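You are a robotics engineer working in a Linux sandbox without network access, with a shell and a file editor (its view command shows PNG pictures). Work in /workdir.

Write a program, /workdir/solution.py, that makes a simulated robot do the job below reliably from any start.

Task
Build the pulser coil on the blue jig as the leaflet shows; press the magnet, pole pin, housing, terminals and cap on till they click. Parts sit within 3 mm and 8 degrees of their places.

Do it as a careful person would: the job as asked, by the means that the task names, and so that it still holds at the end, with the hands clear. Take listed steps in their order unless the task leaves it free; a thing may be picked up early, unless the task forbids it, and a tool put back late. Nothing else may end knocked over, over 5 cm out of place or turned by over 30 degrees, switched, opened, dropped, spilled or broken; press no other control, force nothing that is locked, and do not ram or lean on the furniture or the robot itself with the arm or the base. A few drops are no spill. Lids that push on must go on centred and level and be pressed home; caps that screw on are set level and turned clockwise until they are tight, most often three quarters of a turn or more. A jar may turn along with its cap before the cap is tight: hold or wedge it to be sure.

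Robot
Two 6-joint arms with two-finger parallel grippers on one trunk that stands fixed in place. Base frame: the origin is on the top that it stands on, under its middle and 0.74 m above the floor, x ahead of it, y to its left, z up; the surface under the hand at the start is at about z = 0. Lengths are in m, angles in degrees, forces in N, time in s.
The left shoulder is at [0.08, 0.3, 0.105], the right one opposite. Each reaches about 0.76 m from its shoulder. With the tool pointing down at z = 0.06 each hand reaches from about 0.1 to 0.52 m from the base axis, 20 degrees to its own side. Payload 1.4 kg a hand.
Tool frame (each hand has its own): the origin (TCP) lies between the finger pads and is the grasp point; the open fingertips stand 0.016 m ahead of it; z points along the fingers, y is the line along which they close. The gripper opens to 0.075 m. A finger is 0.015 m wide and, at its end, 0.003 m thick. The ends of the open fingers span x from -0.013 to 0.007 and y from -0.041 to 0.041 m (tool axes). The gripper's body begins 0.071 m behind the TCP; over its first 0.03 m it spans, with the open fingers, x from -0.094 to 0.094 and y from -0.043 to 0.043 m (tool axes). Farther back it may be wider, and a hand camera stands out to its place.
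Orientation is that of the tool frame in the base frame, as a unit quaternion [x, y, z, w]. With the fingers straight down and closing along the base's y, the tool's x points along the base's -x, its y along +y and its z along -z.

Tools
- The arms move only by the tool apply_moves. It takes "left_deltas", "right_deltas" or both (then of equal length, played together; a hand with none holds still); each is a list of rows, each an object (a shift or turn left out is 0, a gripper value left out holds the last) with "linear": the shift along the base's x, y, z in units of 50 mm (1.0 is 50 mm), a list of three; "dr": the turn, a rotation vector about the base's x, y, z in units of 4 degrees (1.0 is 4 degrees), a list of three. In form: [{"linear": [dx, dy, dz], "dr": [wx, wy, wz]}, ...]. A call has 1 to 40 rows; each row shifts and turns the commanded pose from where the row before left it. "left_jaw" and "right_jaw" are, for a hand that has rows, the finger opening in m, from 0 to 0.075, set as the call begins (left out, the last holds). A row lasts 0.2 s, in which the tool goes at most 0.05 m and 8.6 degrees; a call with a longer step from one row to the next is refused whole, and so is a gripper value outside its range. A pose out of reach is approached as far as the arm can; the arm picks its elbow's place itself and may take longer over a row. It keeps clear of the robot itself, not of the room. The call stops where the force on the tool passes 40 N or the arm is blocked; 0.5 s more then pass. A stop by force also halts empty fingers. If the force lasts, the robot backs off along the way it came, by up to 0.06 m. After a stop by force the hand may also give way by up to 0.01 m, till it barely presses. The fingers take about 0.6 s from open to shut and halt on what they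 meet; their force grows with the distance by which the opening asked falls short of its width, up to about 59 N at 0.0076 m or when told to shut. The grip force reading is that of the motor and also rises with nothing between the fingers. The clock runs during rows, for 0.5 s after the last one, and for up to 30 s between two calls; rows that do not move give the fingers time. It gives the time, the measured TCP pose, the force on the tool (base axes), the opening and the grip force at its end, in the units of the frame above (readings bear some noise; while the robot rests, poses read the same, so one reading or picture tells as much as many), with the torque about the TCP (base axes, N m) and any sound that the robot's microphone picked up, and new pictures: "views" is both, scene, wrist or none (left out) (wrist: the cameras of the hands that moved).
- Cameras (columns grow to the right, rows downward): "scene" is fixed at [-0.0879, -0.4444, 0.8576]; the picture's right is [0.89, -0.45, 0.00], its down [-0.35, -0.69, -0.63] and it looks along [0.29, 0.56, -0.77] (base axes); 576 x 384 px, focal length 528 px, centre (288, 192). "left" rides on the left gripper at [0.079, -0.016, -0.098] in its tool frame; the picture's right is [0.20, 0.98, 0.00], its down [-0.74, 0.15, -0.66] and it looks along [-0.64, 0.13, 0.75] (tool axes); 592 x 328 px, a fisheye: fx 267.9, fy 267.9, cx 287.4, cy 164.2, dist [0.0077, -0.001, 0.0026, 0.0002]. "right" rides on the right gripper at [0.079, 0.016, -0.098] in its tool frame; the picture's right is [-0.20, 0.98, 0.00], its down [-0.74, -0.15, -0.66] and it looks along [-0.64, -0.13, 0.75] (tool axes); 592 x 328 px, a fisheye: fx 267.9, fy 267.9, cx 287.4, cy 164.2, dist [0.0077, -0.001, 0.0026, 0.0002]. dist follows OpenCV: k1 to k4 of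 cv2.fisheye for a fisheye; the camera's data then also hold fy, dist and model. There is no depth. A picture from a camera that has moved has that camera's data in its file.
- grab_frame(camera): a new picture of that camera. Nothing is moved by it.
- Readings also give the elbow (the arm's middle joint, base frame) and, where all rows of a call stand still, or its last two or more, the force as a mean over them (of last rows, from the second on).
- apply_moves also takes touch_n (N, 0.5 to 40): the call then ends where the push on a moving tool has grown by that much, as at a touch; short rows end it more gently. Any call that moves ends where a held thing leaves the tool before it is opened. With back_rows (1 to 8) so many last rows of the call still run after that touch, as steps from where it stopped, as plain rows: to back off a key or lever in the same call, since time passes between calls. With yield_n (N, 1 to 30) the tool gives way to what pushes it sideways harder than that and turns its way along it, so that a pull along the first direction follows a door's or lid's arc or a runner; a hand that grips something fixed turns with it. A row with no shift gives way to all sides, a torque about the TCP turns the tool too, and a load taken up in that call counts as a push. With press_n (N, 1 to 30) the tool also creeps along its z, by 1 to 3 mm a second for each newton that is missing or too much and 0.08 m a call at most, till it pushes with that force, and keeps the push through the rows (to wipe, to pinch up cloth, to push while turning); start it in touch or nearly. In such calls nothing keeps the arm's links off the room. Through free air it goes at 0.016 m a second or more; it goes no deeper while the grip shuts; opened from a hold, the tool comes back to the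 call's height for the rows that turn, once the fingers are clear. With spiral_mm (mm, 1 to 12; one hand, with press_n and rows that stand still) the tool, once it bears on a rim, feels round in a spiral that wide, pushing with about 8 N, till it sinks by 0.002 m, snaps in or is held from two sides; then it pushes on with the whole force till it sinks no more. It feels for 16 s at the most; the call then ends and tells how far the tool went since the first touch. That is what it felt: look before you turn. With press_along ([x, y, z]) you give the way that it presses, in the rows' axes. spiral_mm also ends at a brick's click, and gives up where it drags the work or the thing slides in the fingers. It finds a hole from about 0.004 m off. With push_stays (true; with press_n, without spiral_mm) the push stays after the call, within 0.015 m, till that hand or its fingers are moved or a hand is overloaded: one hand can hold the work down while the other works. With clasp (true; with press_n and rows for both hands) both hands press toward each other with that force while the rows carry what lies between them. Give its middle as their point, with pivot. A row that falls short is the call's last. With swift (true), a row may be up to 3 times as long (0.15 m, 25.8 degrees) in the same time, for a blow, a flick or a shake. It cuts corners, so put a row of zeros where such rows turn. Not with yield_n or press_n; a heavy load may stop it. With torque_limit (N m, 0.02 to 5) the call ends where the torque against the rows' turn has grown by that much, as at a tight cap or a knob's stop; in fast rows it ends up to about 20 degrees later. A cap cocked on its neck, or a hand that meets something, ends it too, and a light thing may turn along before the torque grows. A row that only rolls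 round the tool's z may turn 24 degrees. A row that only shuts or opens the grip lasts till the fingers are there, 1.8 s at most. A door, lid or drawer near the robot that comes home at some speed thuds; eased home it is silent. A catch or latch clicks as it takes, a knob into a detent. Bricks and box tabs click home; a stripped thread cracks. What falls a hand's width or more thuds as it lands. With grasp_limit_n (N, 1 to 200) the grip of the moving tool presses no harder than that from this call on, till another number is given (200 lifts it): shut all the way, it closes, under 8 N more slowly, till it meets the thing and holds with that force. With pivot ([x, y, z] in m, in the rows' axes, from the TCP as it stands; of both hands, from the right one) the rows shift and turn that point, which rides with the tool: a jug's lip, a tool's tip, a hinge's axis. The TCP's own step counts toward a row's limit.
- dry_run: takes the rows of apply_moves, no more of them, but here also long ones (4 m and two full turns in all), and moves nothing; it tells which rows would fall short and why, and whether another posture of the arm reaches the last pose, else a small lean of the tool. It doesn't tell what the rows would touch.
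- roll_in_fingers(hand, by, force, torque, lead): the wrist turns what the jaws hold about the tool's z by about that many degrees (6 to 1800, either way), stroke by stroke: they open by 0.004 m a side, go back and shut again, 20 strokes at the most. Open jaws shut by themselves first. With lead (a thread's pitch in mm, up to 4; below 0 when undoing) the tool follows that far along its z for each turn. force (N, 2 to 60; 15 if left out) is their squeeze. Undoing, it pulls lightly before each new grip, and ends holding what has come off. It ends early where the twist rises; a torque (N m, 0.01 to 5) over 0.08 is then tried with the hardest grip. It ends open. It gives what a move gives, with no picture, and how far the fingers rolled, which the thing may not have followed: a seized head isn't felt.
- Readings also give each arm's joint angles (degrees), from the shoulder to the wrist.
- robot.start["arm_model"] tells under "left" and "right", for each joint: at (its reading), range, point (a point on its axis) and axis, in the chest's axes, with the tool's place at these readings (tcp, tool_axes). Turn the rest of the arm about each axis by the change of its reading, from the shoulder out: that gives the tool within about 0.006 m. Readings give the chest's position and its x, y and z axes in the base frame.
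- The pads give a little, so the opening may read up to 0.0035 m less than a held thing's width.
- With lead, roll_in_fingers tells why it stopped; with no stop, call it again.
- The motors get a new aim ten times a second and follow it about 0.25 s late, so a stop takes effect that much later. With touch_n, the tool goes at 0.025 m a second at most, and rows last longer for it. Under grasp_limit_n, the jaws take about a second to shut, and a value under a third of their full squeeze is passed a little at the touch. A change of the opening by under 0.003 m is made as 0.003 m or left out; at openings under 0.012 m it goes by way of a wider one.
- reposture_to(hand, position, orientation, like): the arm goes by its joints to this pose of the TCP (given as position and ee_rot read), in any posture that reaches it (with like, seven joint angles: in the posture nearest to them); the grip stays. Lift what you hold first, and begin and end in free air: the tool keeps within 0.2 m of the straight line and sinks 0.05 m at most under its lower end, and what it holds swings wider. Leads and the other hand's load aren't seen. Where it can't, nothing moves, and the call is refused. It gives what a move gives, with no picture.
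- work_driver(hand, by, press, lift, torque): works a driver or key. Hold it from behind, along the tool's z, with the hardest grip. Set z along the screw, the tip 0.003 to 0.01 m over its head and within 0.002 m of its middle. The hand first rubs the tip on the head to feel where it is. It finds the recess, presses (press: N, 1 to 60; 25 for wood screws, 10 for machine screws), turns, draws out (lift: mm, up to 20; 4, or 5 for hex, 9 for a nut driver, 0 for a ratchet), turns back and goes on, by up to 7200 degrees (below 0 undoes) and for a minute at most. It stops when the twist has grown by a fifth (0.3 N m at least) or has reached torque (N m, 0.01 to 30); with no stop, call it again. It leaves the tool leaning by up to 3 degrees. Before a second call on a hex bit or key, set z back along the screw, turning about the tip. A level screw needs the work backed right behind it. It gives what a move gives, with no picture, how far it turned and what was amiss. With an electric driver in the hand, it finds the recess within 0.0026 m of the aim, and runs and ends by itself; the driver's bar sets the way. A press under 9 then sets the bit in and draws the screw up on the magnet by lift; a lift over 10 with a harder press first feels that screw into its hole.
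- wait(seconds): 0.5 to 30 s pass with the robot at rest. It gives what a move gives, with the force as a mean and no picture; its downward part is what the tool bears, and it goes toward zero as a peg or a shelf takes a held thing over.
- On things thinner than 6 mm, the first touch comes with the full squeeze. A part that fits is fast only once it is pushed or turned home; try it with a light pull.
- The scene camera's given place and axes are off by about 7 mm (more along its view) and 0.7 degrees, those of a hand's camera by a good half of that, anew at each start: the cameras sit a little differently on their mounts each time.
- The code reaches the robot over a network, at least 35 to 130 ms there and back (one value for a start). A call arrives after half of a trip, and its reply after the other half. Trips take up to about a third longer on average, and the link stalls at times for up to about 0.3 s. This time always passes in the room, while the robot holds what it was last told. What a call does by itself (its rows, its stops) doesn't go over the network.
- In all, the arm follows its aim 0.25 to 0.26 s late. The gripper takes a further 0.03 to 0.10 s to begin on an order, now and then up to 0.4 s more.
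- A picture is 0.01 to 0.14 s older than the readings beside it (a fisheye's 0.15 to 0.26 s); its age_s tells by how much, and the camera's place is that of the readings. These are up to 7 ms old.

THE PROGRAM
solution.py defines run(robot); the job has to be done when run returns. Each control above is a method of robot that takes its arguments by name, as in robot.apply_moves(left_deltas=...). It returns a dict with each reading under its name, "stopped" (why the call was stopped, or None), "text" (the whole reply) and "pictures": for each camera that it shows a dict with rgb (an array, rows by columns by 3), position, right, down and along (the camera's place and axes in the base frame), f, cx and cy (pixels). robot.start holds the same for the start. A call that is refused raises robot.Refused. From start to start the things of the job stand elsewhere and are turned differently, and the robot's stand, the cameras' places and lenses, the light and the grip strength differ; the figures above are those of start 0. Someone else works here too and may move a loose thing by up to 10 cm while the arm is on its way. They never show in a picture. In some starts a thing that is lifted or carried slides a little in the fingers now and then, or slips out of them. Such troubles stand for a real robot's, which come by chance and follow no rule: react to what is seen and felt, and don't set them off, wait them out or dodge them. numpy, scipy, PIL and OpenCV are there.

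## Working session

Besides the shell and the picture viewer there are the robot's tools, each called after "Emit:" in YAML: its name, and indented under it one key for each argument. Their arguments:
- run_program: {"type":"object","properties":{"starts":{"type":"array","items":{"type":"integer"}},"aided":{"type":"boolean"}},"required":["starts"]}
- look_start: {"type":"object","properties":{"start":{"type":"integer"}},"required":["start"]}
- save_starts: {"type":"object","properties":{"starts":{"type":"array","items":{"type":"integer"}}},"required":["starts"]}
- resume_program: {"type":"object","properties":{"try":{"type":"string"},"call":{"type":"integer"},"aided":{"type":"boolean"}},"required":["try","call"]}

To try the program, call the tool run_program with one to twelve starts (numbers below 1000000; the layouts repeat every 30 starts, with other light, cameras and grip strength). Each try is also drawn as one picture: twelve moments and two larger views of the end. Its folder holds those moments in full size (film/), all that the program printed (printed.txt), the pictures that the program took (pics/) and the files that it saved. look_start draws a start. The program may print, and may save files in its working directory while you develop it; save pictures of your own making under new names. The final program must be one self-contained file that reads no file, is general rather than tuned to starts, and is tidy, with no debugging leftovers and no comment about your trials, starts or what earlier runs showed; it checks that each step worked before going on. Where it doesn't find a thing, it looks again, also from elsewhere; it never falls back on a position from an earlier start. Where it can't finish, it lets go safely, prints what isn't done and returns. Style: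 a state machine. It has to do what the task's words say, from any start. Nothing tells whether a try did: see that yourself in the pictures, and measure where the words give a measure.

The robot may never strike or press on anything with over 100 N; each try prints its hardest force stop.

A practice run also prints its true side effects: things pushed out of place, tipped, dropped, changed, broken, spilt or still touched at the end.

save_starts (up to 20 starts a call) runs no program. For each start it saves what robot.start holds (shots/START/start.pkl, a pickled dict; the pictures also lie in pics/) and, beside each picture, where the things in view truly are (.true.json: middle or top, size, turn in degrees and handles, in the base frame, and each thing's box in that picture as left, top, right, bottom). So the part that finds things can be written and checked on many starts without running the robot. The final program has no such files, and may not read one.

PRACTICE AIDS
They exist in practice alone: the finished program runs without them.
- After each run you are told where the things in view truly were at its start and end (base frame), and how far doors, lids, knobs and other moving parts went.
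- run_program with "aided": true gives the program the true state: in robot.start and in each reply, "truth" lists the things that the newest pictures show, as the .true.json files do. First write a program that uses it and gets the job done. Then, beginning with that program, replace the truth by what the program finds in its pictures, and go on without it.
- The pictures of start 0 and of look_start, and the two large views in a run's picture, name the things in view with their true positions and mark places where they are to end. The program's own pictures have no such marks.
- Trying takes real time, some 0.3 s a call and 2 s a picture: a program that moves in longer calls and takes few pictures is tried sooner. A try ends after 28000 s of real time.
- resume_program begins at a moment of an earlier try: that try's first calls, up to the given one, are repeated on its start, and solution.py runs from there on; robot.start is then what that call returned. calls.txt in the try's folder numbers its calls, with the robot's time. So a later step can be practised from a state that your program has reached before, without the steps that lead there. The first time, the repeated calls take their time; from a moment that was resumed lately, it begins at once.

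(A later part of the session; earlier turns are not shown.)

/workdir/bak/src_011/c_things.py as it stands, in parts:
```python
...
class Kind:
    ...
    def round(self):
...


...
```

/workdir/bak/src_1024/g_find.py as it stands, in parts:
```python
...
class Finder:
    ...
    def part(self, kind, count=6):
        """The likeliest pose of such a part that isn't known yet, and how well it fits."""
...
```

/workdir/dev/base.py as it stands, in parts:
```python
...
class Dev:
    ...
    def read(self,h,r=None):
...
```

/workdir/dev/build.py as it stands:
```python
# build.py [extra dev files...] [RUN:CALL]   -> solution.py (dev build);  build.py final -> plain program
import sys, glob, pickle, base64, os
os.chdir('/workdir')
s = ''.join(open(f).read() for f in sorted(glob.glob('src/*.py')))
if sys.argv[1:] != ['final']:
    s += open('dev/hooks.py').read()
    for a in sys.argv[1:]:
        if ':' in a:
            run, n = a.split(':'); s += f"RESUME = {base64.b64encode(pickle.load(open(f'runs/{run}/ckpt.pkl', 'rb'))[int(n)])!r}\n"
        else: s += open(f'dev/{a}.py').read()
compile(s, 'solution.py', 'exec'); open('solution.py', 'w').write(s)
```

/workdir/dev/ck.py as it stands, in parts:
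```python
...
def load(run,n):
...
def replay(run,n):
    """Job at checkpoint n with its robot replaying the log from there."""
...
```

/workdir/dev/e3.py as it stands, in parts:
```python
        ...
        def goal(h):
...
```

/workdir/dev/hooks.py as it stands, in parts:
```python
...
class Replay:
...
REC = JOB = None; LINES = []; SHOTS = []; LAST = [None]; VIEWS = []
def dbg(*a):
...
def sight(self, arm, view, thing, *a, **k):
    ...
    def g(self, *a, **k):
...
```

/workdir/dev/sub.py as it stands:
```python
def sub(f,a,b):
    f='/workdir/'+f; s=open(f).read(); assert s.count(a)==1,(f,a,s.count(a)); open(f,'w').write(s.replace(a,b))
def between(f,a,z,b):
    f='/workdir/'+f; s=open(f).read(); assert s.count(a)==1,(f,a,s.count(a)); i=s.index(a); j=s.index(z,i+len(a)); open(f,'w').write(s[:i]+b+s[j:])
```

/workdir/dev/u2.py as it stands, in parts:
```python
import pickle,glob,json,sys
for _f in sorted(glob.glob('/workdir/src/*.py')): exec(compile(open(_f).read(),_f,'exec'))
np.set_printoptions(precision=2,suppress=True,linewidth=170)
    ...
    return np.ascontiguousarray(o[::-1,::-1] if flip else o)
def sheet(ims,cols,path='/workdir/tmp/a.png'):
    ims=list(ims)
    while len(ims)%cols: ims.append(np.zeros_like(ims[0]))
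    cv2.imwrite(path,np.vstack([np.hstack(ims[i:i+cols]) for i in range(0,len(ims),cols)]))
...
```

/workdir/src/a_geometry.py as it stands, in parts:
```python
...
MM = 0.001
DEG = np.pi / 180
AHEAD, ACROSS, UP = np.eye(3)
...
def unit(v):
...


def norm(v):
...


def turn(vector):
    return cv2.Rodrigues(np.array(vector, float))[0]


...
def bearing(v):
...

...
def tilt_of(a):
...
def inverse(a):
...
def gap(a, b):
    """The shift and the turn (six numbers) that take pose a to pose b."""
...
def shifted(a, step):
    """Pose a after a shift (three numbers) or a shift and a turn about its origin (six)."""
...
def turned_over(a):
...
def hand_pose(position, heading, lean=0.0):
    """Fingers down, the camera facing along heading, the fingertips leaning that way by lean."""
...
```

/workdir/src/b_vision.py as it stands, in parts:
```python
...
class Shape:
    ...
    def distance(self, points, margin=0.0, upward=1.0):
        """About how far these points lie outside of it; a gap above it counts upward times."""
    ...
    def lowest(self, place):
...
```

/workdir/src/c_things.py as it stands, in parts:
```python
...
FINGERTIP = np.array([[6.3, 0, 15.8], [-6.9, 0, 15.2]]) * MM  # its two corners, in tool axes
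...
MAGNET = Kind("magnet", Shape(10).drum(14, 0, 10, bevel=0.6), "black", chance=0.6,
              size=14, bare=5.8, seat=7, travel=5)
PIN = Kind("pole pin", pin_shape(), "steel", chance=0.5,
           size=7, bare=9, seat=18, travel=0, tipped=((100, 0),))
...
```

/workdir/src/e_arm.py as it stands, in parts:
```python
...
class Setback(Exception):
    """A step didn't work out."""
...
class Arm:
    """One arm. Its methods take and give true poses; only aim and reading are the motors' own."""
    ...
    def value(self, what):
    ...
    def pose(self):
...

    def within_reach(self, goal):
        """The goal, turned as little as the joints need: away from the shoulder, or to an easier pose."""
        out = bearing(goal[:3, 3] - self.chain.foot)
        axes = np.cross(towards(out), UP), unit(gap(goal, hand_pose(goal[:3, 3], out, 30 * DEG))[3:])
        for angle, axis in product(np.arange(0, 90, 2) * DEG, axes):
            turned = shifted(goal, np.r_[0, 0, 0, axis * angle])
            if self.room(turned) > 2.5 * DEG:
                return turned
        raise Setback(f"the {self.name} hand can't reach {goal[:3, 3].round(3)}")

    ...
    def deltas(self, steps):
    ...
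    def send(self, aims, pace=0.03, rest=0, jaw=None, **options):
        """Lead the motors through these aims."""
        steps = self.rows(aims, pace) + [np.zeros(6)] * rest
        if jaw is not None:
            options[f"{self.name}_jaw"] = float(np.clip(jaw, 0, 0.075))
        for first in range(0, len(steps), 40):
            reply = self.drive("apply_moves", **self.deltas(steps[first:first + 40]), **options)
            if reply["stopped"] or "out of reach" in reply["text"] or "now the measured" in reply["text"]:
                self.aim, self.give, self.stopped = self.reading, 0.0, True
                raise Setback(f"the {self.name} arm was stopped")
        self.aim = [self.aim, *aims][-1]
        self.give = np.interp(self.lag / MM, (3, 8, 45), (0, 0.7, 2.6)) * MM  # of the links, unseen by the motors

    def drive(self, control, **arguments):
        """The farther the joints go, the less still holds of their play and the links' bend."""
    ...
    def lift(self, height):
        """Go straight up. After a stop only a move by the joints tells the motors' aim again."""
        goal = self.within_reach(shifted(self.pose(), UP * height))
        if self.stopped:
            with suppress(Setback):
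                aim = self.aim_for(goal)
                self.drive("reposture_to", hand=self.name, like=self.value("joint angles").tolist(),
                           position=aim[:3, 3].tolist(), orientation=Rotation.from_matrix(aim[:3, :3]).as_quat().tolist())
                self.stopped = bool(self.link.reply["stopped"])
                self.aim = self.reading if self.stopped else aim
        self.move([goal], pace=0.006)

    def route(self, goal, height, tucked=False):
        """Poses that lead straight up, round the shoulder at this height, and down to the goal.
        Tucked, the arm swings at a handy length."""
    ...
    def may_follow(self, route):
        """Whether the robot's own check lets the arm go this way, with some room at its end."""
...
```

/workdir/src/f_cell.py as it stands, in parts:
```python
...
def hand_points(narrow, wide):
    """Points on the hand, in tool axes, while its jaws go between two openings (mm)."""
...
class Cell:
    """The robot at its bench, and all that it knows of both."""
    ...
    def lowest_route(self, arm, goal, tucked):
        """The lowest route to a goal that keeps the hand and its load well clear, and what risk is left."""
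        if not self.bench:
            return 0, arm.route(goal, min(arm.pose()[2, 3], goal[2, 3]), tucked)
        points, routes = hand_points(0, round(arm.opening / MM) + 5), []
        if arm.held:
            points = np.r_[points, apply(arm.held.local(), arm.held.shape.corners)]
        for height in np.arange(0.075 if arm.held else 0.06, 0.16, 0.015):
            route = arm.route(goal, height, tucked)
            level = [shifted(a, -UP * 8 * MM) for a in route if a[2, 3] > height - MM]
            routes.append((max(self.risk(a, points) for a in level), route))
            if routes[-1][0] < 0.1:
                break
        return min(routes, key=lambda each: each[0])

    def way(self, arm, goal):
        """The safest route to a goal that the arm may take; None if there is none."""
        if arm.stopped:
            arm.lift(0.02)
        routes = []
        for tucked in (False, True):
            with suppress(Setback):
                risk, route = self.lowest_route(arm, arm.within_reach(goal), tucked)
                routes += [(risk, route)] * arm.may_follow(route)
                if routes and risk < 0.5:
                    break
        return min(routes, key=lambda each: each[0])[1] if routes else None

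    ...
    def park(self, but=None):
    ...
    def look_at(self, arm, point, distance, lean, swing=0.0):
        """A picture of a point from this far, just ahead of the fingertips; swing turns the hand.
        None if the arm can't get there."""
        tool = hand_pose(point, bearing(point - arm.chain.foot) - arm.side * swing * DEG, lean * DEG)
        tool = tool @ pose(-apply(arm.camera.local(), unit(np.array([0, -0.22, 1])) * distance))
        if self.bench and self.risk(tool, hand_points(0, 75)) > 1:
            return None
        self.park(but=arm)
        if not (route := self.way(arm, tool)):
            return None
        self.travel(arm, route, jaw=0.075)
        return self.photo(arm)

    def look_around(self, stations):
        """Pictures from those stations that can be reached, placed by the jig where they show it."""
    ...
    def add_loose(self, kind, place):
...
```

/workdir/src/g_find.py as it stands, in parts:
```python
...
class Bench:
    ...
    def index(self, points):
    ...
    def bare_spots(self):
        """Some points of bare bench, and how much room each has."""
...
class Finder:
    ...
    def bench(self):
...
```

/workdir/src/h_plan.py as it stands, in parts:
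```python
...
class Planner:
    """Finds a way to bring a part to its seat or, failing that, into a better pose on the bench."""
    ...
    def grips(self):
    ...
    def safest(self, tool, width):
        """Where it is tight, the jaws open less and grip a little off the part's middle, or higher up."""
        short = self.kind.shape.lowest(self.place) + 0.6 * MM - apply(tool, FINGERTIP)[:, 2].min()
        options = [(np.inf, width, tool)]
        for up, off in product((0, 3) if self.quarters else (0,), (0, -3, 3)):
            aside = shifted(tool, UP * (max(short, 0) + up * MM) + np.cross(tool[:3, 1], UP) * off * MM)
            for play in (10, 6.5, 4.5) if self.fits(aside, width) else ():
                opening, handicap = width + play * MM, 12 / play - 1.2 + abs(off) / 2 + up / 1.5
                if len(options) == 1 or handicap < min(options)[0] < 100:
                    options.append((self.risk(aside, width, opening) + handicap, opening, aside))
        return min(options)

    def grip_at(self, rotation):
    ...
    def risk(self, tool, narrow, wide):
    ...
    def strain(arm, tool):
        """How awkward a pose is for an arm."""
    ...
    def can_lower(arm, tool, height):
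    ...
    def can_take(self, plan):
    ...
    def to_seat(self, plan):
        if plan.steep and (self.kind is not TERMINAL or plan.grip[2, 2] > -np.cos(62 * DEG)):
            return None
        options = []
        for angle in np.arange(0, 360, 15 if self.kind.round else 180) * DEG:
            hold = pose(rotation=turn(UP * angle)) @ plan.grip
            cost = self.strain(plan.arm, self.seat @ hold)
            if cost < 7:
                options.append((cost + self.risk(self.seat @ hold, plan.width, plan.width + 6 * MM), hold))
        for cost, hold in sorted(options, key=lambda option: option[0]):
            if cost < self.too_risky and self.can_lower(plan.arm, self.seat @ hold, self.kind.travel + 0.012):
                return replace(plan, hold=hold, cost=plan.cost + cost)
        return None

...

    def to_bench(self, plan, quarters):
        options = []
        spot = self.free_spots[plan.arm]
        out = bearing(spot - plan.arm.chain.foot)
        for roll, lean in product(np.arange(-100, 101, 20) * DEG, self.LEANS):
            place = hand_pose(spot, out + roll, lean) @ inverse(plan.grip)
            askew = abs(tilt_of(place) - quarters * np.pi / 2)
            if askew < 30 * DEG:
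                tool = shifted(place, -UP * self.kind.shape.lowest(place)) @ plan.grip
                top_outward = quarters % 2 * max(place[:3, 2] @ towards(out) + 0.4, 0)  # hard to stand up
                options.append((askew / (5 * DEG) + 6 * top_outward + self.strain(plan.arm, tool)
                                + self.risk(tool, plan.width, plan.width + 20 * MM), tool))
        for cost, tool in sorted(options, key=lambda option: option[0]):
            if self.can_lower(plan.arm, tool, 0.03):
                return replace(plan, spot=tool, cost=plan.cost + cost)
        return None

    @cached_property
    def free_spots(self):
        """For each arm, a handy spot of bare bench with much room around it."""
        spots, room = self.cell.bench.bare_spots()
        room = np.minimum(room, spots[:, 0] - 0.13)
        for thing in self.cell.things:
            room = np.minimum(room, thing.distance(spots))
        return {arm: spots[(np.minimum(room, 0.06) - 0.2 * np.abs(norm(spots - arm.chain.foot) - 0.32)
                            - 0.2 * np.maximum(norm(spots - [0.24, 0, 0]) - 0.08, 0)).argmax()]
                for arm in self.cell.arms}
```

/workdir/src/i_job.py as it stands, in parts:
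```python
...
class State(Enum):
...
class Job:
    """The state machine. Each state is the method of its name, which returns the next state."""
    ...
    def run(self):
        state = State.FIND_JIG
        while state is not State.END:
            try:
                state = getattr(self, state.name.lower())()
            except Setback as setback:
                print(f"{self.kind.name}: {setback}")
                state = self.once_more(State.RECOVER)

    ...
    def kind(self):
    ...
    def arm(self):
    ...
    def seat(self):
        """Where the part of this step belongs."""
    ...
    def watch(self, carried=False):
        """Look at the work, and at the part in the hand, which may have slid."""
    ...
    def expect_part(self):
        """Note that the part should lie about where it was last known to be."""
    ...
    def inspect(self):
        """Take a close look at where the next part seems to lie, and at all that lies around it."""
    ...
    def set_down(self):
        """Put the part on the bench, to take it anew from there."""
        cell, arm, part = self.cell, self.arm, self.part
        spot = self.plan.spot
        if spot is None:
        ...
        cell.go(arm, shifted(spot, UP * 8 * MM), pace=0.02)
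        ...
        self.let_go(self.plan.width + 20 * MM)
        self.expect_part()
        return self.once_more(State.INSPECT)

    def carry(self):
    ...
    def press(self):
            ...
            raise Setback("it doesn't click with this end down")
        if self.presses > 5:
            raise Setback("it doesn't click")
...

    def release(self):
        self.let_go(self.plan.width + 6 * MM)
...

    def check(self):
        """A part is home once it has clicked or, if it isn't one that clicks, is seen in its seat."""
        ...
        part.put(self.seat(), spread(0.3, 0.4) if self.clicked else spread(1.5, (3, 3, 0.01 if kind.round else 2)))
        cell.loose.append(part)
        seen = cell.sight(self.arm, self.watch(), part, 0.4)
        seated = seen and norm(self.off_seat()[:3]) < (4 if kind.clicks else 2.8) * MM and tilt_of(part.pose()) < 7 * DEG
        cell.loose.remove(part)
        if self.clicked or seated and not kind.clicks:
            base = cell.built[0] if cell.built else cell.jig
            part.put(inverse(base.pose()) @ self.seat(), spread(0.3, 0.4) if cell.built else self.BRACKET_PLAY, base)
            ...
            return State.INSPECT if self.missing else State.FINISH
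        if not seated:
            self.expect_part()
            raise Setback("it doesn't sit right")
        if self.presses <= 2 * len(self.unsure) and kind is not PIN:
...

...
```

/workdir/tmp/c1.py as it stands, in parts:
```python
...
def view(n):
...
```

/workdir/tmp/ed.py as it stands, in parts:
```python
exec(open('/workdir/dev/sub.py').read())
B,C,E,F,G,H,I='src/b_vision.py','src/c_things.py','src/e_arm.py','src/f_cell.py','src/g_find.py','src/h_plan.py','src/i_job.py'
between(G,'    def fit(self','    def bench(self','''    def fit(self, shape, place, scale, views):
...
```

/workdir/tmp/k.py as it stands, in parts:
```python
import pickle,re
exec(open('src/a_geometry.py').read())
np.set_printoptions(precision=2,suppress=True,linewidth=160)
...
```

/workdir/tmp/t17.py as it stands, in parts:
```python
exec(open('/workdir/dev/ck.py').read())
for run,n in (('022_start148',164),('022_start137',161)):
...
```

```bash
cd /workdir && dev/q 023_start125 166 245 'dry_run|bracket|floor|== (INSPECT|GRASP)' | cut -c1-140;  dev/q 023_start125 406 640 'dry_run|bracket|floor|push|== (INSPECT|GRASP)|lead (cap|term|hous|bobb)' | cut -c1-140; grep "^\[23[0-3]\]" runs/023_start125/dbg.txt | cut -c1-160
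```

```text
[166] bracket ok 0.53 at [-0.6 0.3 22.1] t0.2 true [0 0 22] 0
[166] magnet ok 0.52 at [-0.8 0.9 28] t0.0 true [0 0 28] 180
[166] == INSPECT pole pin
[174] lead pole pin 0.08 [101 300 12] t0
[174] == GRASP pole pin
[178] plan left at [457 214.3 12.5] t0 lean 36 heading -105 17 cost 7.66 risk 0.28 seat heading 46
[181] pole pin NO 0.28 at [101.2 299.7 12.5] t0.0 true [96 288 13] 0
[181] !!! setback it isn't where it was
[181] == RECOVER pole pin
[182] == INSPECT pole pin
[188] lead pole pin 0.11 [91 293 12] t0
[188] == GRASP pole pin
[190] plan left at [446.4 207.4 12.5] t0 lean -36 heading 30 17 cost 6.57 risk 0.23 seat heading -59
[193] pole pin ok 0.40 at [88.3 291.6 12.3] t0.0 true [96 288 13] 0
[199] pole pin ok 0.33 at [88.9 291.6 12.3] t0.0 true [96 288 13] 0
[203] floor True tips [0.6 8.9] [-1.6 -0.5 4.8] 7.40
[208] grip 5.60 49.8 
[208] == CARRY pole pin
[211] pole pin ok 0.44 at [-0.9 1.9 57.8] t0.6 true [2 -1 58] 0
[211] pole pin ok 0.44 at [-0.8 1.7 57.6] t0.5 true [2 -1 58] 0
[211] bracket ok 0.51 at [-0.6 0.4 22.2] t0.2 true [0 0 22] 0
[216] lowered off [1.4 -3.9 -0.4] F5.2
[217] pole pin ok 0.48 at [0.1 -1.3 45.9] t0.9 true [3 -6 46] 0
[217] bracket ok 0.50 at [-0.3 -0 22.5] t0.2 true [0 -1 22] 0
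[217] == INSERT pole pin
[224] lowered off [1 -2.7 -0.8] F3.6
[225] pole pin ok 0.45 at [0.2 -1.7 46.2] t1.0 true [4 -6 46] 0
[225] bracket ok 0.50 at [-0.2 -0.1 22.6] t0.3 true [0 -1 22] 0
[228] lowered off [0.4 -0.2 -0.4] F5.5
[229] pole pin ok 0.53 at [-0.9 -0.2 46.4] t1.3 true [3 -5 46] 0
[229] bracket ok 0.52 at [-0.2 -0.2 22.7] t0.3 true [0 -1 22] 0
[229] == PRESS pole pin
[230] push 10 off [-1.5 1 -0.6] F9.5
[231] push 17 off [-2.7 2.8 -2.4] F16.8
[232] push 23 off [-3.7 5.5 -6] F22.4
[233] ## stopped in row 10 (left hand): the arm was blocked; the commanded pose is now the measured one stopped in row 10 (left hand): the a
[233] !!! setback the left arm was stopped
[233] == RECOVER pole pin
[236] == SET_DOWN pole pin
[241] floor True tips [13.8 21] [-0.4 2 3.4] 7.30
[244] == INSPECT pole pin
[406] push 1 off [-1.3 -2.1 0.1] F-0.4
[406] == INSERT pole pin
[409] lowered off [0.3 -0.8 -0.4] F5.2
[410] pole pin ok 0.71 at [0.5 -1.3 46.7] t0.6 true [1 -1 46] 2
[410] bracket ok 0.52 at [-0 -0.3 22.2] t0.5 true [0 0 22] 0
[410] == PRESS pole pin
[411] push 10 off [0.6 -1.2 0.5] F12.1
[412] push 17 off [0.8 -1.2 0.9] F15.3
[413] push 23 off [0.9 -1.1 0.9] F20.8
[414] push 29 off [0.7 -1.6 -0.1] F27.2
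[415] push 1 off [-1.7 -3.1 -0.3] F-0.1
[415] == RELEASE pole pin
[417] == CHECK pole pin
[418] bracket ok 0.49 at [-0 -0.2 22.2] t0.5 true [0 0 22] 0
[418] pole pin ok 0.54 at [-2.2 -1.8 46] t0.6 true [-2 -3 46] 0
[418] == GRASP pole pin
[420] plan right at [356 -85.4 46.7] t0 lean 0 heading -44 17 cost 2.47 risk 0.05 seat heading 31
[423] pole pin ok 0.39 at [-1.9 5.3 46.6] t0.0 true [-2 -3 46] 0
[429] pole pin ok 0.42 at [-1.6 5.3 46.5] t0.0 true [-2 -3 46] 0
[430] floor True tips [60 60.7] [0.2 -0.2 8.1] 15.68
[432] !!! setback the fingers don't get down beside it
[432] == RECOVER pole pin
[432] == INSPECT pole pin
[433] ## dry_run right hand would fall short: row 15, 16, 17, 18, 19, 20, 21, 22, 23 (row 15: the arm would meet the robot's body; short 
[434] ## dry_run right hand would fall short: row 22, 23, 24, 25, 26, 27, 28, 29 (row 22: the arm would meet the robot's body; short by 0
[437] ## dry_run left hand would fall short: row 24, 25, 26, 27, 28, 31 (row 24: the arm would meet the other arm; short by 0.005 m and 1
[438] ## dry_run left hand would fall short: row 15, 16, 17, 18, 19, 20, 21, 22, 23 (row 15: the arm would meet the robot's body; short b
[439] ## dry_run left hand would fall short: row 24, 25, 26, 27, 28, 31 (row 24: the arm would meet the other arm; short by 0.018 m and 2
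[440] ## dry_run left hand would fall short: row 12, 13, 14, 15, 16, 17, 18, 19, 20, 21, 22, 23 (row 12: the arm would meet the robot's b
[441] ## dry_run left hand would fall short: row 26, 27, 28, 29, 32 (row 26: the arm would meet the other arm; short by 0.026 m and 2.0 d
[442] ## dry_run left hand would fall short: row 15, 16, 17, 18, 19, 20, 21, 22 (row 15: the arm would meet the robot's body; short by 0.
[443] ## dry_run left hand would fall short: row 24, 25, 26, 27, 28, 31, 32 (row 24: the arm would meet the other arm; short by 0.034 m a
[444] ## dry_run left hand would fall short: row 13, 14, 15, 16, 17, 18, 19, 20, 21, 22, 23, 24 (row 13: the arm would meet the robot's b
[445] ## dry_run left hand would fall short: row 25, 26, 27, 28, 31 (row 25: the arm would meet the other arm; short by 0.04 m and 4.0 de
[446] ## dry_run left hand would fall short: row 18, 19, 20, 21, 22, 23, 24, 25 (row 18: the arm would meet the other arm; short by 0.041
[447] ## dry_run right hand would fall short: row 8, 9, 12 (row 8: the arm would meet the robot's body; short by 0.019 m and 5.0 degrees;
[448] ## dry_run right hand would fall short: row 14, 15, 17, 18 (row 14: the arm would meet the robot's body; short by 0.014 m and 0.0 d
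[449] ## dry_run right hand would fall short: row 5, 6, 7, 9 (row 5: the arm would meet the robot's body; short by 0.004 m and 0.0 degree
[450] ## dry_run right hand would fall short: row 9, 10, 11, 13, 14 (row 9: the arm would meet the robot's body; short by 0.014 m and 0.0
[451] ## dry_run right hand would fall short: row 8, 9, 10, 13 (row 8: the arm would meet the robot's body; short by 0.004 m and 1.0 degr
[452] ## dry_run right hand would fall short: row 15, 16, 19 (row 15: the arm would meet the robot's body; short by 0.018 m and 0.0 degre
[453] ## dry_run right hand would fall short: row 6, 7, 8, 10 (row 6: the arm would meet the robot's body; short by 0.006 m and 1.0 degre
[454] ## dry_run right hand would fall short: row 12, 13, 15 (row 12: the arm would meet the robot's body; short by 0.023 m and 0.0 degre
[455] ## dry_run right hand would fall short: row 7, 8, 11 (row 7: the arm would meet the robot's body; short by 0.023 m and 2.0 degrees;
[456] ## dry_run right hand would fall short: row 11, 12, 15, 16 (row 11: the arm would meet the robot's body; short by 0.017 m and 0.0 d
[457] ## dry_run left hand would fall short: row 25, 26, 29 (row 25: the arm would meet the other arm; short by 0.032 m and 2.0 degrees; 
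[458] ## dry_run left hand would fall short: row 18, 19, 20, 21, 22, 23, 24 (row 18: the arm would meet the other arm; short by 0.042 m a
[459] ## dry_run left hand would fall short: row 24, 25, 26, 29 (row 24: the arm would meet the other arm; short by 0.026 m and 3.0 degre
[460] ## dry_run left hand would fall short: row 13, 14, 15, 16, 17, 18, 19, 20, 21, 22, 23 (row 13: the arm would meet the robot's body;
[461] ## dry_run left hand would fall short: row 27, 28, 29, 32 (row 27: the arm would meet the other arm; short by 0.043 m and 2.0 degre
[462] ## dry_run left hand would fall short: row 18, 19, 20, 21, 22, 23, 24, 25 (row 18: the arm would meet the other arm; short by 0.01 
[463] ## dry_run left hand would fall short: row 23, 24, 25, 26, 29 (row 23: the arm would meet the other arm; short by 0.02 m and 3.0 de
[464] ## dry_run left hand would fall short: row 13, 14, 15, 16, 17, 18, 19, 20, 21, 22 (row 13: the arm would meet the robot's body; sho
[465] ## dry_run left hand would fall short: row 25, 26, 29 (row 25: the arm would meet the other arm; short by 0.041 m and 4.0 degrees; 
[466] ## dry_run left hand would fall short: row 13, 14, 15, 16, 17, 18, 19, 20, 21, 22, 23 (row 13: the arm would meet the robot's body;
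[467] ## dry_run right hand would fall short: row 13, 14, 15, 18 (row 13: the arm would meet the robot's body; short by 0.008 m and 2.0 d
[468] ## dry_run right hand would fall short: row 20, 21, 24 (row 20: the arm would meet the robot's body; short by 0.015 m and 0.0 degre
[469] ## dry_run left hand would fall short: row 24, 25, 26, 29 (row 24: the arm would meet the other arm; short by 0.03 m and 2.0 degree
[470] ## dry_run left hand would fall short: row 13, 14, 15, 16, 17, 18, 19, 20, 21, 22, 23 (row 13: the arm would meet the robot's body;
[471] ## dry_run left hand would fall short: row 23, 24, 27 (row 23: the arm would meet the other arm; short by 0.035 m and 4.0 degrees; 
[472] ## dry_run left hand would fall short: row 32, 33, 34, 38 (row 32: the arm would meet the robot's body; short by 0.018 m and 0.0 de
[473] ## dry_run left hand would fall short: row 25, 26, 27, 28, 31 (row 25: the arm would meet the other arm; short by 0.015 m and 1.0 d
[474] ## dry_run left hand would fall short: row 15, 16, 17, 18, 19, 20, 21, 22, 23, 24, 25 (row 15: the arm would meet the robot's body;
[475] ## dry_run left hand would fall short: row 25, 28, 29 (row 25: the arm would meet the other arm; short by 0.015 m and 2.0 degrees; 
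[476] ## dry_run left hand would fall short: row 34, 35, 36, 39, 40 (row 34: the arm would meet the robot's body; short by 0.003 m and 0.
[477] ## dry_run left hand would fall short: row 23, 24, 25, 28 (row 23: the arm would meet the other arm; short by 0.007 m and 1.0 degre
[478] ## dry_run left hand would fall short: row 13, 14, 15, 16, 17, 18, 19, 20, 21, 22, 23 (row 13: the arm would meet the robot's body;
[478] !!! setback no hand can get a close look at it
[478] == RECOVER pole pin
[478] == SURVEY pole pin
[516] boards 2 rig [104 316 209 716]
[516] lead cap 0.52 [97 24 6] t0
[516] lead terminal 0.29 [-97 -247 12] t0
[516] lead terminal 0.31 [-108 -185 12] t0
[516] lead housing 0.21 [112 -88 14] t90 h58
[516] lead bobbin 0.20 [-186 136 7] t0
[516] lead pole pin -0.11 [164 -290 12] t0
[516] == INSPECT pole pin
[525] == INSPECT pole pin
[536] == INSPECT pole pin
[536] !!! setback it isn't in sight
[536] == RECOVER pole pin
[536] == INSPECT pole pin
[537] ## dry_run left hand would fall short: row 11, 12, 13, 16 (row 11: the arm would meet the robot's body; short by 0.014 m and 3.0 de
[538] ## dry_run left hand would fall short: row 18, 19, 20, 21, 22, 23 (row 18: the arm would meet the other arm; short by 0.041 m and 3
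[539] ## dry_run left hand would fall short: row 14, 15, 16, 17, 20, 21 (row 14: the arm would meet the other arm; short by 0.023 m and 7
[540] ## dry_run left hand would fall short: row 14, 15, 16, 17, 18, 19, 20, 21, 22, 23, 24 (row 14: the arm would meet the robot's body;
[541] ## dry_run left hand would fall short: row 10, 11, 12, 15, 16 (row 10: the arm would meet the other arm; short by 0.013 m and 2.0 d
[542] ## dry_run left hand would fall short: row 23, 24, 25, 26, 27, 28, 29, 30, 31, 32, 33, 34, 35, 38 (row 23: the arm would meet the r
[543] ## dry_run left hand would fall short: row 18, 19, 20, 21, 22, 23, 24 (row 18: the arm would meet the other arm; short by 0.022 m a
[544] ## dry_run left hand would fall short: row 17, 18, 19, 20, 21, 22, 23, 24, 25, 26 (row 17: the arm would meet the robot's body; sho
[545] ## dry_run left hand would fall short: row 12, 13, 17 (row 12: the arm would meet the other arm; short by 0.034 m and 8.0 degrees; 
[546] ## dry_run left hand would fall short: row 13, 14, 15, 16, 17, 18, 19, 20, 21, 22, 23 (row 13: the arm would meet the robot's body;
[549] ## dry_run right hand would fall short: row 13, 14, 15, 16, 17, 19, 22 (row 13: the arm would meet the robot's body; short by 0.011
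[550] ## dry_run right hand would fall short: row 22, 23, 25, 27, 28 (row 22: the arm would meet the robot's body; short by 0.017 m and 0
[551] ## dry_run right hand would fall short: row 11, 12, 13, 14, 15, 19 (row 11: the arm would meet the robot's body; short by 0.014 m a
[552] ## dry_run right hand would fall short: row 19, 20, 21, 25 (row 19: the arm would meet the robot's body; short by 0.016 m and 0.0 d
[553] ## dry_run right hand would fall short: row 15, 16, 17, 18, 19, 23 (row 15: the arm would meet the robot's body; short by 0.003 m a
[554] ## dry_run right hand would fall short: row 23, 24, 25, 29 (row 23: the arm would meet the robot's body; short by 0.006 m and 0.0 d
[555] ## dry_run right hand would fall short: row 13, 14, 15, 16, 17, 21 (row 13: the arm would meet the robot's body; short by 0.011 m a
[556] ## dry_run right hand would fall short: row 21, 22, 23, 27 (row 21: the arm would meet the robot's body; short by 0.013 m and 0.0 d
[557] ## dry_run right hand would fall short: row 10, 11, 12, 13, 14, 15, 16, 20 (row 10: the arm would meet the robot's body; short by 0
[558] ## dry_run right hand would fall short: row 17, 18, 19, 20, 21, 25, 26 (row 17: the arm would meet the robot's body; short by 0.007
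[559] ## dry_run left hand would fall short: row 23, 24, 27 (row 23: the arm would meet the other arm; short by 0.004 m and 0.0 degrees; 
[560] ## dry_run left hand would fall short: row 32, 33, 35, 36, 39 (row 32: the arm would meet the other arm; short by 0.016 m and 0.0 d
[561] ## dry_run left hand would fall short: row 23, 24, 27 (row 23: the arm would meet the other arm; short by 0.036 m and 5.0 degrees; 
[562] ## dry_run left hand would fall short: row 23, 24, 25, 26, 27, 28, 29, 30, 31, 32, 33, 34 (row 23: the arm would meet the robot's b
[563] ## dry_run left hand would fall short: row 24, 27, 28 (row 24: the arm would meet the other arm; short by 0.03 m and 2.0 degrees; n
[564] ## dry_run left hand would fall short: row 34, 35, 36, 37, 40 (row 34: the arm would meet the other arm; short by 0.023 m and 4.0 d
[565] ## dry_run left hand would fall short: row 22, 23, 24, 27, 28 (row 22: the arm would meet the other arm; short by 0.02 m and 4.0 de
[566] ## dry_run left hand would fall short: row 23, 24, 25, 26, 27, 28, 29, 30, 31, 32, 33, 34, 35, 38 (row 23: the arm would meet the r
[567] ## dry_run left hand would fall short: row 22, 23, 26, 27 (row 22: the arm would meet the other arm; short by 0.03 m and 3.0 degree
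[568] ## dry_run left hand would fall short: row 23, 24, 25, 26, 27, 28, 29, 30, 31, 32, 33, 36 (row 23: the arm would meet the robot's b
[569] ## dry_run right hand would fall short: row 16, 19 (row 16: the arm would meet the robot's body; short by 0.004 m and 1.0 degrees; 
[570] ## dry_run right hand would fall short: row 25 (row 25: the arm would meet the robot's body; short by 0.007 m and 0.0 degrees; no c
[571] ## dry_run right hand would fall short: row 14, 15, 16, 19, 20 (row 14: the arm would meet the robot's body; short by 0.004 m and 2
[572] ## dry_run right hand would fall short: row 22, 26 (row 22: the arm would meet the robot's body; short by 0.022 m and 0.0 degrees; 
[573] ## dry_run right hand would fall short: row 15, 16, 17, 20 (row 15: the arm would meet the robot's body; short by 0.01 m and 1.0 de
[574] ## dry_run right hand would fall short: row 22, 23, 26 (row 22: the arm would meet the robot's body; short by 0.006 m and 0.0 degre
[575] ## dry_run right hand would fall short: row 14, 15, 16, 17, 20 (row 14: the arm would meet the robot's body; short by 0.009 m and 7
[576] ## dry_run right hand would fall short: row 22, 23, 26, 27 (row 22: the arm would meet the robot's body; short by 0.012 m and 0.0 d
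[577] ## dry_run right hand would fall short: row 14, 15, 16, 19 (row 14: the arm would meet the robot's body; short by 0.006 m and 3.0 d
[578] ## dry_run right hand would fall short: row 22, 25 (row 22: the arm would meet the robot's body; short by 0.024 m and 0.0 degrees; 
[579] ## dry_run left hand would fall short: row 23, 24, 27 (row 23: the arm would meet the robot's body; short by 0.02 m and 2.0 degrees
[580] ## dry_run left hand would fall short: row 24, 25, 26, 27, 28, 29, 30, 31, 32, 35 (row 24: the arm would meet the robot's body; sho
[584] ## dry_run left hand would fall short: row 6, 7, 8, 9, 10, 11, 12, 13, 17 (row 6: the arm would meet the robot's body; short by 0.0
[585] ## dry_run left hand would fall short: row 24, 25, 26, 27, 28, 29, 30, 31, 32, 33, 34, 37, 38 (row 24: the arm would meet the robot
[591] == INSPECT pole pin
[591] !!! setback it isn't in sight
[591] == RECOVER pole pin
[591] == SURVEY pole pin
[629] boards 2 rig [104 316 209 716]
[629] lead cap 0.50 [95 23 6] t0
[629] lead terminal 0.30 [-108 -186 12] t0
[629] lead terminal 0.30 [-98 -248 12] t0
[629] lead housing 0.16 [112 -90 15] t90 h58
[629] lead bobbin 0.11 [-187 136 7] t0 0.04 [168 -192 6] t0 -0.01 [167 -217 6] t0
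[629] lead pole pin -0.07 [170 -237 5] t100 h-33 -0.08 [236 -199 5] t100 h-15
[629] == INSPECT pole pin
[638] !!! setback something holds the left arm back
[638] == RECOVER pole pin
[638] == INSPECT pole pin
[638] !!! setback there is no way for the left arm
[638] == RECOVER pole pin
[638] == INSPECT pole pin
[638] !!! setback there is no way for the left arm
[638] == FINISH pole pin
[638] real 1322 s
[230]     push 10 off [-1.5  1.  -0.6 -0.5 -0.4  0.2] F [-0.4  0.8  9.5] lag [-22.6  32.2 -45.1] w 5.60
[231]     push 17 off [-2.7  2.8 -2.4  0.  -0.1  0.2] F [-0.7  0.3 16.8] lag [-40.1  56.7 -70.5] w 5.60
[232]     push 23 off [-3.7  5.5 -6.   0.5  0.4  0.4] F [-1.2  0.2 22.4] lag [-56.8  78.5 -86.4] w 5.60
[233]     ## apply_moves stopped in row 10 (left hand): the arm was blocked; the commanded pose is now the measured one stopped in row 10 (left hand): the arm w
[233] !!! setback the left arm was stopped
[233] == RECOVER pole pin cpu 89
```

View /workdir/runs/023_start125/film.png

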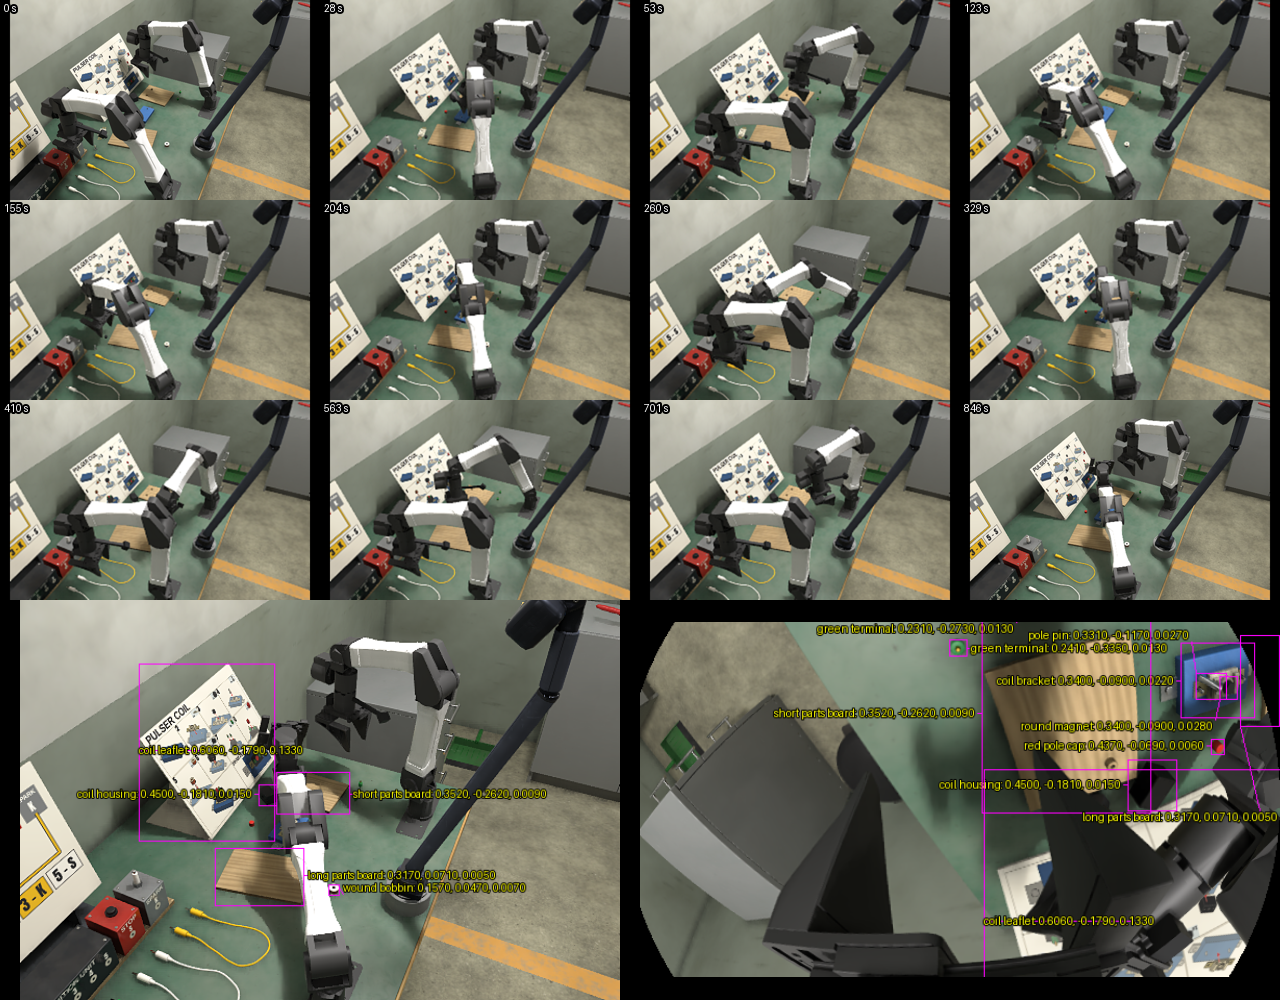

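```bash
cd /workdir && cat > tmp/t18.py <<'E'
exec(open('/workdir/dev/ck.py').read())
j=replay('023_start125',629)
_l=Cell.lowest_route
def l(self,arm,goal,tucked):
    try: r=_l(self,arm,goal,tucked)
    except Setback as s: print('  ',arm.name,s); raise
    print(REC.n,arm.name,'goal',goal[:3,3]*1e3,'z',goal[:3,2],'risk',round(r[0],2),'goalrisk',round(self.risk(goal,hand_points(0,75)),2),'top',max(a[2,3] for a in r[1]).round(3),tucked); return r
Cell.lowest_route=l
_k=Cell.look_at
def k(self,arm,point,*a):
    print('look',arm.name,point*1e3,np.round(a,2)); return _k(self,arm,point,*a)
Cell.look_at=k
try: j.inspect()
except Setback as s: print(s)
try: j.cell.park()
except BaseException as s: print(s)
b=j.cell.bench
im=np.dstack([np.uint8(b.top)*120,np.uint8(b.wall<0)*200,np.uint8(b.room>0)*100]); print(b.origin,im.shape,j.cell.jig.position)
cv2.imwrite('/workdir/tmp/a.png',cv2.resize(np.ascontiguousarray(im.transpose(1,0,2)[::-1,::-1]),None,fx=1.5,fy=1.5))
E
python3 tmp/t18.py | tail -22
```

```text
look right [ 526.26 -322.18    5.24] [  0.17  10.   -38.58]
look right [ 526.26 -322.18    5.24] [ 0.17 10.   11.42]
look right [ 526.26 -322.18    5.24] [  0.17  10.   -68.58]
look right [ 526.26 -322.18    5.24] [ 0.17 10.   41.42]
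629 right goal [ 513.25 -330.49   59.48] z [ 0.14  0.11 -0.98] risk 0.04 goalrisk 0.07 top 0.112 False
look right [ 526.26 -322.18    5.24] [  0.17  10.   -13.58]
look left [ 526.26 -322.18    5.24] [  0.17  10.   -38.58]
look left [ 526.26 -322.18    5.24] [ 0.17 10.   11.42]
632 right goal [ 284.97 -347.92  140.  ] z [ 0. -0. -1.] risk 0.0 goalrisk 0.0 top 0.14 False
634 left goal [ 518.95 -319.43   47.19] z [ 0.57 -0.82  0.03] risk 846624.94 goalrisk 9.613948879900967e+46 top 0.15 False
635 left goal [ 518.95 -319.43   47.19] z [ 0.57 -0.82  0.03] risk 1106.99 goalrisk 9.613948879900967e+46 top 0.15 True
something holds the left arm back
   left the left hand can't reach [ 0.52 -0.32  0.15]
   left the left hand can't reach [ 0.52 -0.32  0.15]
there is no way for the left arm
[ 0.06 -0.49  0.  ] (400, 300, 3) [ 0.36 -0.09  0.02]
```

```bash
cd /workdir && python3 - <<'E'
exec(open('dev/sub.py').read())
# planner
sub('src/a_geometry.py','''def turn(vector):''','''def first(pair):
    return pair[0]


def turn(vector):''')
import re,glob
for f in glob.glob('/workdir/src/*.py'):
    s=open(f).read(); s=re.sub(r'key=lambda (\w+): \1\[0\]\)','key=first)',s); open(f,'w').write(s)
sub('src/e_arm.py','''        for first in range(0, len(steps), 40):
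            reply = self.drive("apply_moves", **self.deltas(steps[first:first + 40]), **options)''','''        for start in range(0, len(steps), 40):
            reply = self.drive("apply_moves", **self.deltas(steps[start:start + 40]), **options)''')
sub('src/h_plan.py','handicap < min(options)[0] < 100','handicap < min(map(first, options)) < 100')
sub('src/h_plan.py','''        return min(options)
''','''        return min(options, key=first)
''')
sub('src/h_plan.py','''            return None
        options = []
        for angle in''','''            return None
        if self.kind is PIN and plan.grip[2, 0] < -np.sin(25 * DEG):  # the camera would see it too flatly to centre it
            return None
        options = []
        for angle in''')
s=open('/workdir/src/h_plan.py').read()
s=s[:s.index('    def to_bench(')]+'''    def to_bench(self, plan, quarters):
        options = []
        for (handicap, spot), roll, lean in product(self.free_spots[plan.arm], np.arange(-100, 101, 20) * DEG, self.LEANS):
            place = hand_pose(spot, bearing(spot - plan.arm.chain.foot) + roll, lean) @ inverse(plan.grip)
            askew = abs(tilt_of(place) - quarters * np.pi / 2)
            if askew < (12 if quarters == self.quarters == 1 else 30) * DEG:
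                place = shifted(place, -UP * self.kind.shape.lowest(place))
                tool = place @ plan.grip
                cost = handicap + askew / (5 * DEG) + self.strain(plan.arm, tool) + self.risk(tool, plan.width, plan.width + 20 * MM)
                options.append((cost + (self.righting(place) if quarters == 1 else 0), tool))
        for cost, tool in sorted(options, key=first):
            if self.can_lower(plan.arm, tool, 0.03):
                return replace(plan, spot=tool, cost=plan.cost + cost)
        return None

    def righting(self, place):
        """The cost of the steep grip that stands the part up once it lies like this."""
        tool = hand_pose(place[:3, 3] + UP * 2 * MM, bearing(-place[:3, 2]), self.LEANS[-1]) @ pose(-FINGERTIP.mean(0))
        width = self.kind.size[0]
        return min(self.strain(arm, tool) for arm in self.cell.arms) + min(self.risk(tool, width, width + 10 * MM), 15)

    @cached_property
    def free_spots(self):
        """For each arm, some handy spots of bare bench with much room around them, and a handicap for each."""
        spots, room = self.cell.bench.bare_spots()
        room = np.minimum(room, spots[:, 0] - 0.13)
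        for thing in self.cell.things:
            room = np.minimum(room, thing.distance(spots))
        best = {arm: [] for arm in self.cell.arms}
        for arm in best:
            handicaps = 200 * np.maximum(0.05 - room, 0) + 20 * (np.abs(norm(spots - arm.chain.foot) - 0.32)
                                                                 + np.maximum(norm(spots - [0.24, 0, 0]) - 0.08, 0))
            for _ in range(3):
                best[arm].append((handicaps.min(), spots[handicaps.argmin()]))
                handicaps[norm(spots - spots[handicaps.argmin()]) < 0.04] = np.inf
        return best

'''
open('/workdir/src/h_plan.py','w').write(s)
# cell
between('src/f_cell.py','''        for height in np.arange(0.075''','''    def way(''','''        with suppress(Setback):
            for height in np.arange(0.075 if arm.held else 0.06, 0.16, 0.015):
                route = arm.route(goal, height, tucked)
                level = [shifted(a, -UP * 8 * MM) for a in route if a[2, 3] > height - MM]
                routes.append((max(self.risk(a, points) for a in level), route))
                if routes[-1][0] < 0.1:
                    break
        return min(routes, key=first, default=(np.inf, None))

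''')
sub('src/f_cell.py','routes += [(risk, route)] * arm.may_follow(route)','''if risk < 20 and arm.may_follow(route):
                    routes.append((risk, route))''')
sub('src/f_cell.py','''        if self.bench and self.risk(tool, hand_points(0, 75)) > 1:
            return None
''','''        try:
            tool = arm.within_reach(tool, 30 * DEG)
        except Setback:
            return None
        if self.bench and self.risk(tool, hand_points(0, 75)) > 1:
            return None
''')
sub('src/e_arm.py','def within_reach(self, goal):','def within_reach(self, goal, most=90 * DEG):')
sub('src/e_arm.py','product(np.arange(0, 90, 2) * DEG, axes)','product(np.arange(0, most, 2 * DEG), axes)')
E
grep -n "first" src/*.py | grep -v '"""' | cut -c1-170
cat > tmp/t17.py <<'E'
exec(open('/workdir/dev/ck.py').read())
for run,n in (('022_start148',164),('022_start137',161),('023_start149',172),('023_start149',206),('023_start149',255),('023_start125',188)):
    j=load(run,n); p=Planner(j.cell,j.part,j.seat()); t0=time.time()
    print(run,p.place[:3,2],p.place[:3,3]*1e3,[[(round(h,1),*(s[:2]*1e3).round()) for h,s in v] for v in p.free_spots.values()].__repr__().replace('np.float64',''))
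    G=[g for g in sorted(p.grips(),key=lambda g:g.cost) if p.can_take(g)]
    for f in (p.to_seat,p.to_its_foot,p.to_free_spot):
        P=sorted(islice(filter(None,map(f,G)),16),key=lambda x:x.cost)
        for x in P[:2]:
            t=p.place@x.grip; q=x.spot@inverse(x.grip) if x.spot is not None else t
            print('  ',f.__name__,x.arm.name,'lean',round(np.arcsin(t[2,0])/DEG),round(x.width*1e3),f'cost {x.cost:.1f}',q[:3,3]*1e3,'h',round(bearing(q[:3,2])/DEG),'t',round(tilt_of(q)/DEG),round(p.righting(q),1))
    print('   ',time.time()-t0)
E
python3 tmp/t17.py
```

```text
src/a_geometry.py:36:def first(pair):
src/f_cell.py:57:        self.belief.restore(max(outcomes, key=first)[1])
src/f_cell.py:101:        return min(routes, key=first, default=(np.inf, None))
src/f_cell.py:115:        return min(routes, key=first)[1] if routes else None
src/g_find.py:260:        return min(options, key=first)
src/h_plan.py:76:                if len(options) == 1 or handicap < min(map(first, options)) < 100:
src/h_plan.py:78:        return min(options, key=first)
src/h_plan.py:116:        for cost, hold in sorted(options, key=first):
src/h_plan.py:145:        for cost, tool in sorted(options, key=first):
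022_start148 [ 0.97 -0.17 -0.17] [419.24  29.92   5.24] [[((0.0), (187.0), (-8.0)), ((0.6), (203.0), (-48.0)), ((1.6), (203.0), (-88.0))], [((0.0), (187.0), (8.0)), ((0.7), (211.0), (-24.0)), ((1.3), (179.0), (-56.0))]]
   to_free_spot left lean -10 14 cost 8.1 [188.09  -4.57   5.24] h -86 t 100 2.5
   to_free_spot right lean -10 14 cost 8.9 [188.09   4.84   5.24] h 86 t 100 2.5
    2.011190891265869
022_start137 [ 0.11  0.98 -0.17] [445.16 220.68   5.24] [[((0.0), (241.0), (-37.0)), ((0.7), (201.0), (-53.0)), ((1.5), (217.0), (-93.0))], [((0.9), (185.0), (-45.0)), ((1.1), (225.0), (-37.0)), ((1.5), (265.0), (-37.0))]]
   to_free_spot left lean -10 14 cost 9.9 [184.67 -57.41   5.24] h -90 t 100 2.6
   to_free_spot left lean 10 14 cost 10.3 [210.6  -40.75   7.  ] h -164 t 90 2.7
    1.9782729148864746
023_start149 [ 0.98 -0.04 -0.17] [392.34  82.42   5.24] [[((0.6), (180.0), (5.0)), ((2.7), (260.0), (77.0)), ((3.3), (204.0), (117.0))], [((0.4), (180.0), (5.0)), ((1.0), (260.0), (77.0)), ((2.6), (204.0), (117.0))]]
   to_free_spot left lean 0 7 cost 5.5 [179.48   4.47   7.  ] h -128 t 90 2.4
    0.5876545906066895
023_start149 [-0.95 -0.25 -0.17] [180.68   9.02   5.24] [[((2.7), (260.0), (77.0)), ((3.3), (204.0), (117.0)), ((4.4), (164.0), (53.0))], [((1.0), (260.0), (77.0)), ((2.6), (204.0), (117.0)), ((4.1), (196.0), (157.0))]]
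   to_its_foot left lean 36 7 cost 12.9 [265.23  71.06  14.32] h -48 t 28 6.1
   to_its_foot right lean 36 7 cost 16.3 [267.3   80.02  14.32] h 22 t 28 4.3
   to_free_spot left lean -20 7 cost 6.8 [263.17  73.36   7.  ] h 132 t 90 2.4
   to_free_spot left lean -10 7 cost 7.0 [263.56  72.93   7.  ] h 132 t 90 2.4
    4.201326608657837
023_start149 [-0.56 -0.81 -0.17] [284.28 -52.02   5.24] [[((0.6), (180.0), (5.0)), ((2.7), (260.0), (77.0)), ((3.3), (204.0), (117.0))], [((0.4), (180.0), (5.0)), ((1.0), (260.0), (77.0)), ((2.6), (204.0), (117.0))]]
   to_free_spot right lean -20 7 cost 5.5 [183.14   8.68   7.  ] h -131 t 90 2.4
   to_free_spot right lean -10 7 cost 5.6 [183.53   9.12   7.  ] h -131 t 90 2.4
    2.9088048934936523
023_start125 [0. 0. 1.] [446.44 207.45  12.5 ] [[((0.0), (266.0), (-53.0)), ((0.1), (194.0), (-13.0)), ((0.6), (226.0), (-61.0))], [((0.4), (186.0), (-13.0)), ((1.1), (186.0), (-53.0)), ((1.6), (226.0), (-61.0))]]
   to_seat left lean 30 7 cost 7.5 [445.52 203.98  25.61] h 75 t 150 18.9
   to_seat left lean 36 7 cost 7.6 [445.34 203.31  25.35] h 75 t 144 18.9
   to_free_spot left lean -36 7 cost 5.9 [187.87 -17.79  12.5 ] h 129 t 0 2.4
   to_free_spot left lean 30 7 cost 6.2 [189.13 -11.47  12.5 ] h 14 t 0 4.1
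    3.1252291202545166
```

```bash
cd /workdir && python3 - <<'E'
exec(open('dev/sub.py').read())
between('src/i_job.py','''        if self.presses > 5:''','''    def release(''','''        if self.presses >= (2 if kind is PIN else 6):
            raise Setback("it doesn't click")
        return State.RELEASE if kind.guided else State.INSERT

''')
between('src/i_job.py','''        cell.loose.append(part)
        seen = ''','''        seated = seen''','''        cell.loose.append(part)
        seen = cell.sight(self.arm, self.watch(), part, 0.4)
        if not (seen or self.clicked):
            stations = [(self.arm, part.position, 0.17, 10, swing) for swing in (-30, 30, 0)]
            seen = any(cell.sight(self.arm, view.evened, part, 0.33) for view in cell.look_around(stations))
''')
sub('src/i_job.py','''        if not seated:
            self.expect_part()
            raise''','''        self.expect_part()
        if not seated:
            raise''')
sub('src/i_job.py','''            except Setback as setback:''','''            except (Setback, ValueError) as setback:  # the latter comes of a fit that breaks down''')
E
cat > dev/x.py <<'E'
def inspect(self):
    cell = self.cell
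    magnet = cell.built.pop()
    self.part = cell.add_loose(MAGNET, turned_over(magnet.pose()))
    _lift = Arm.lift
    def lift(arm, h):
        Arm.lift = _lift
        home = arm.aim
        along = unit(cell.jig.pose()[:3, 0]); across = np.cross(UP, along)
        for name, axis, angles in (('twist', UP, (6, -6, 14, -14)), ('pitch', across, (5, -5, 10, -10, 16, -16)), ('roll', along, (6, -6, 14, -14, 24, -24))):
            for a in angles:
                arm.send([shifted(home, np.r_[0, 0, 0, axis * a * DEG])], rest=2)
                dbg('   X', name, a, gap(home, arm.reading) * U, arm.force, arm.value('wrist_torque') * 10, cell.link.clicks)
                if not self.clicked: break
            arm.send([home], rest=1)
            self.watch()
            if not self.clicked: break
        arm.lift(0.012); self.watch()
        raise RuntimeError('end')
    Arm.lift = lift
    return State.GRASP
Job.inspect = inspect
E
python3 dev/build.py x 023_start125:166
```

```text
(no output)
```

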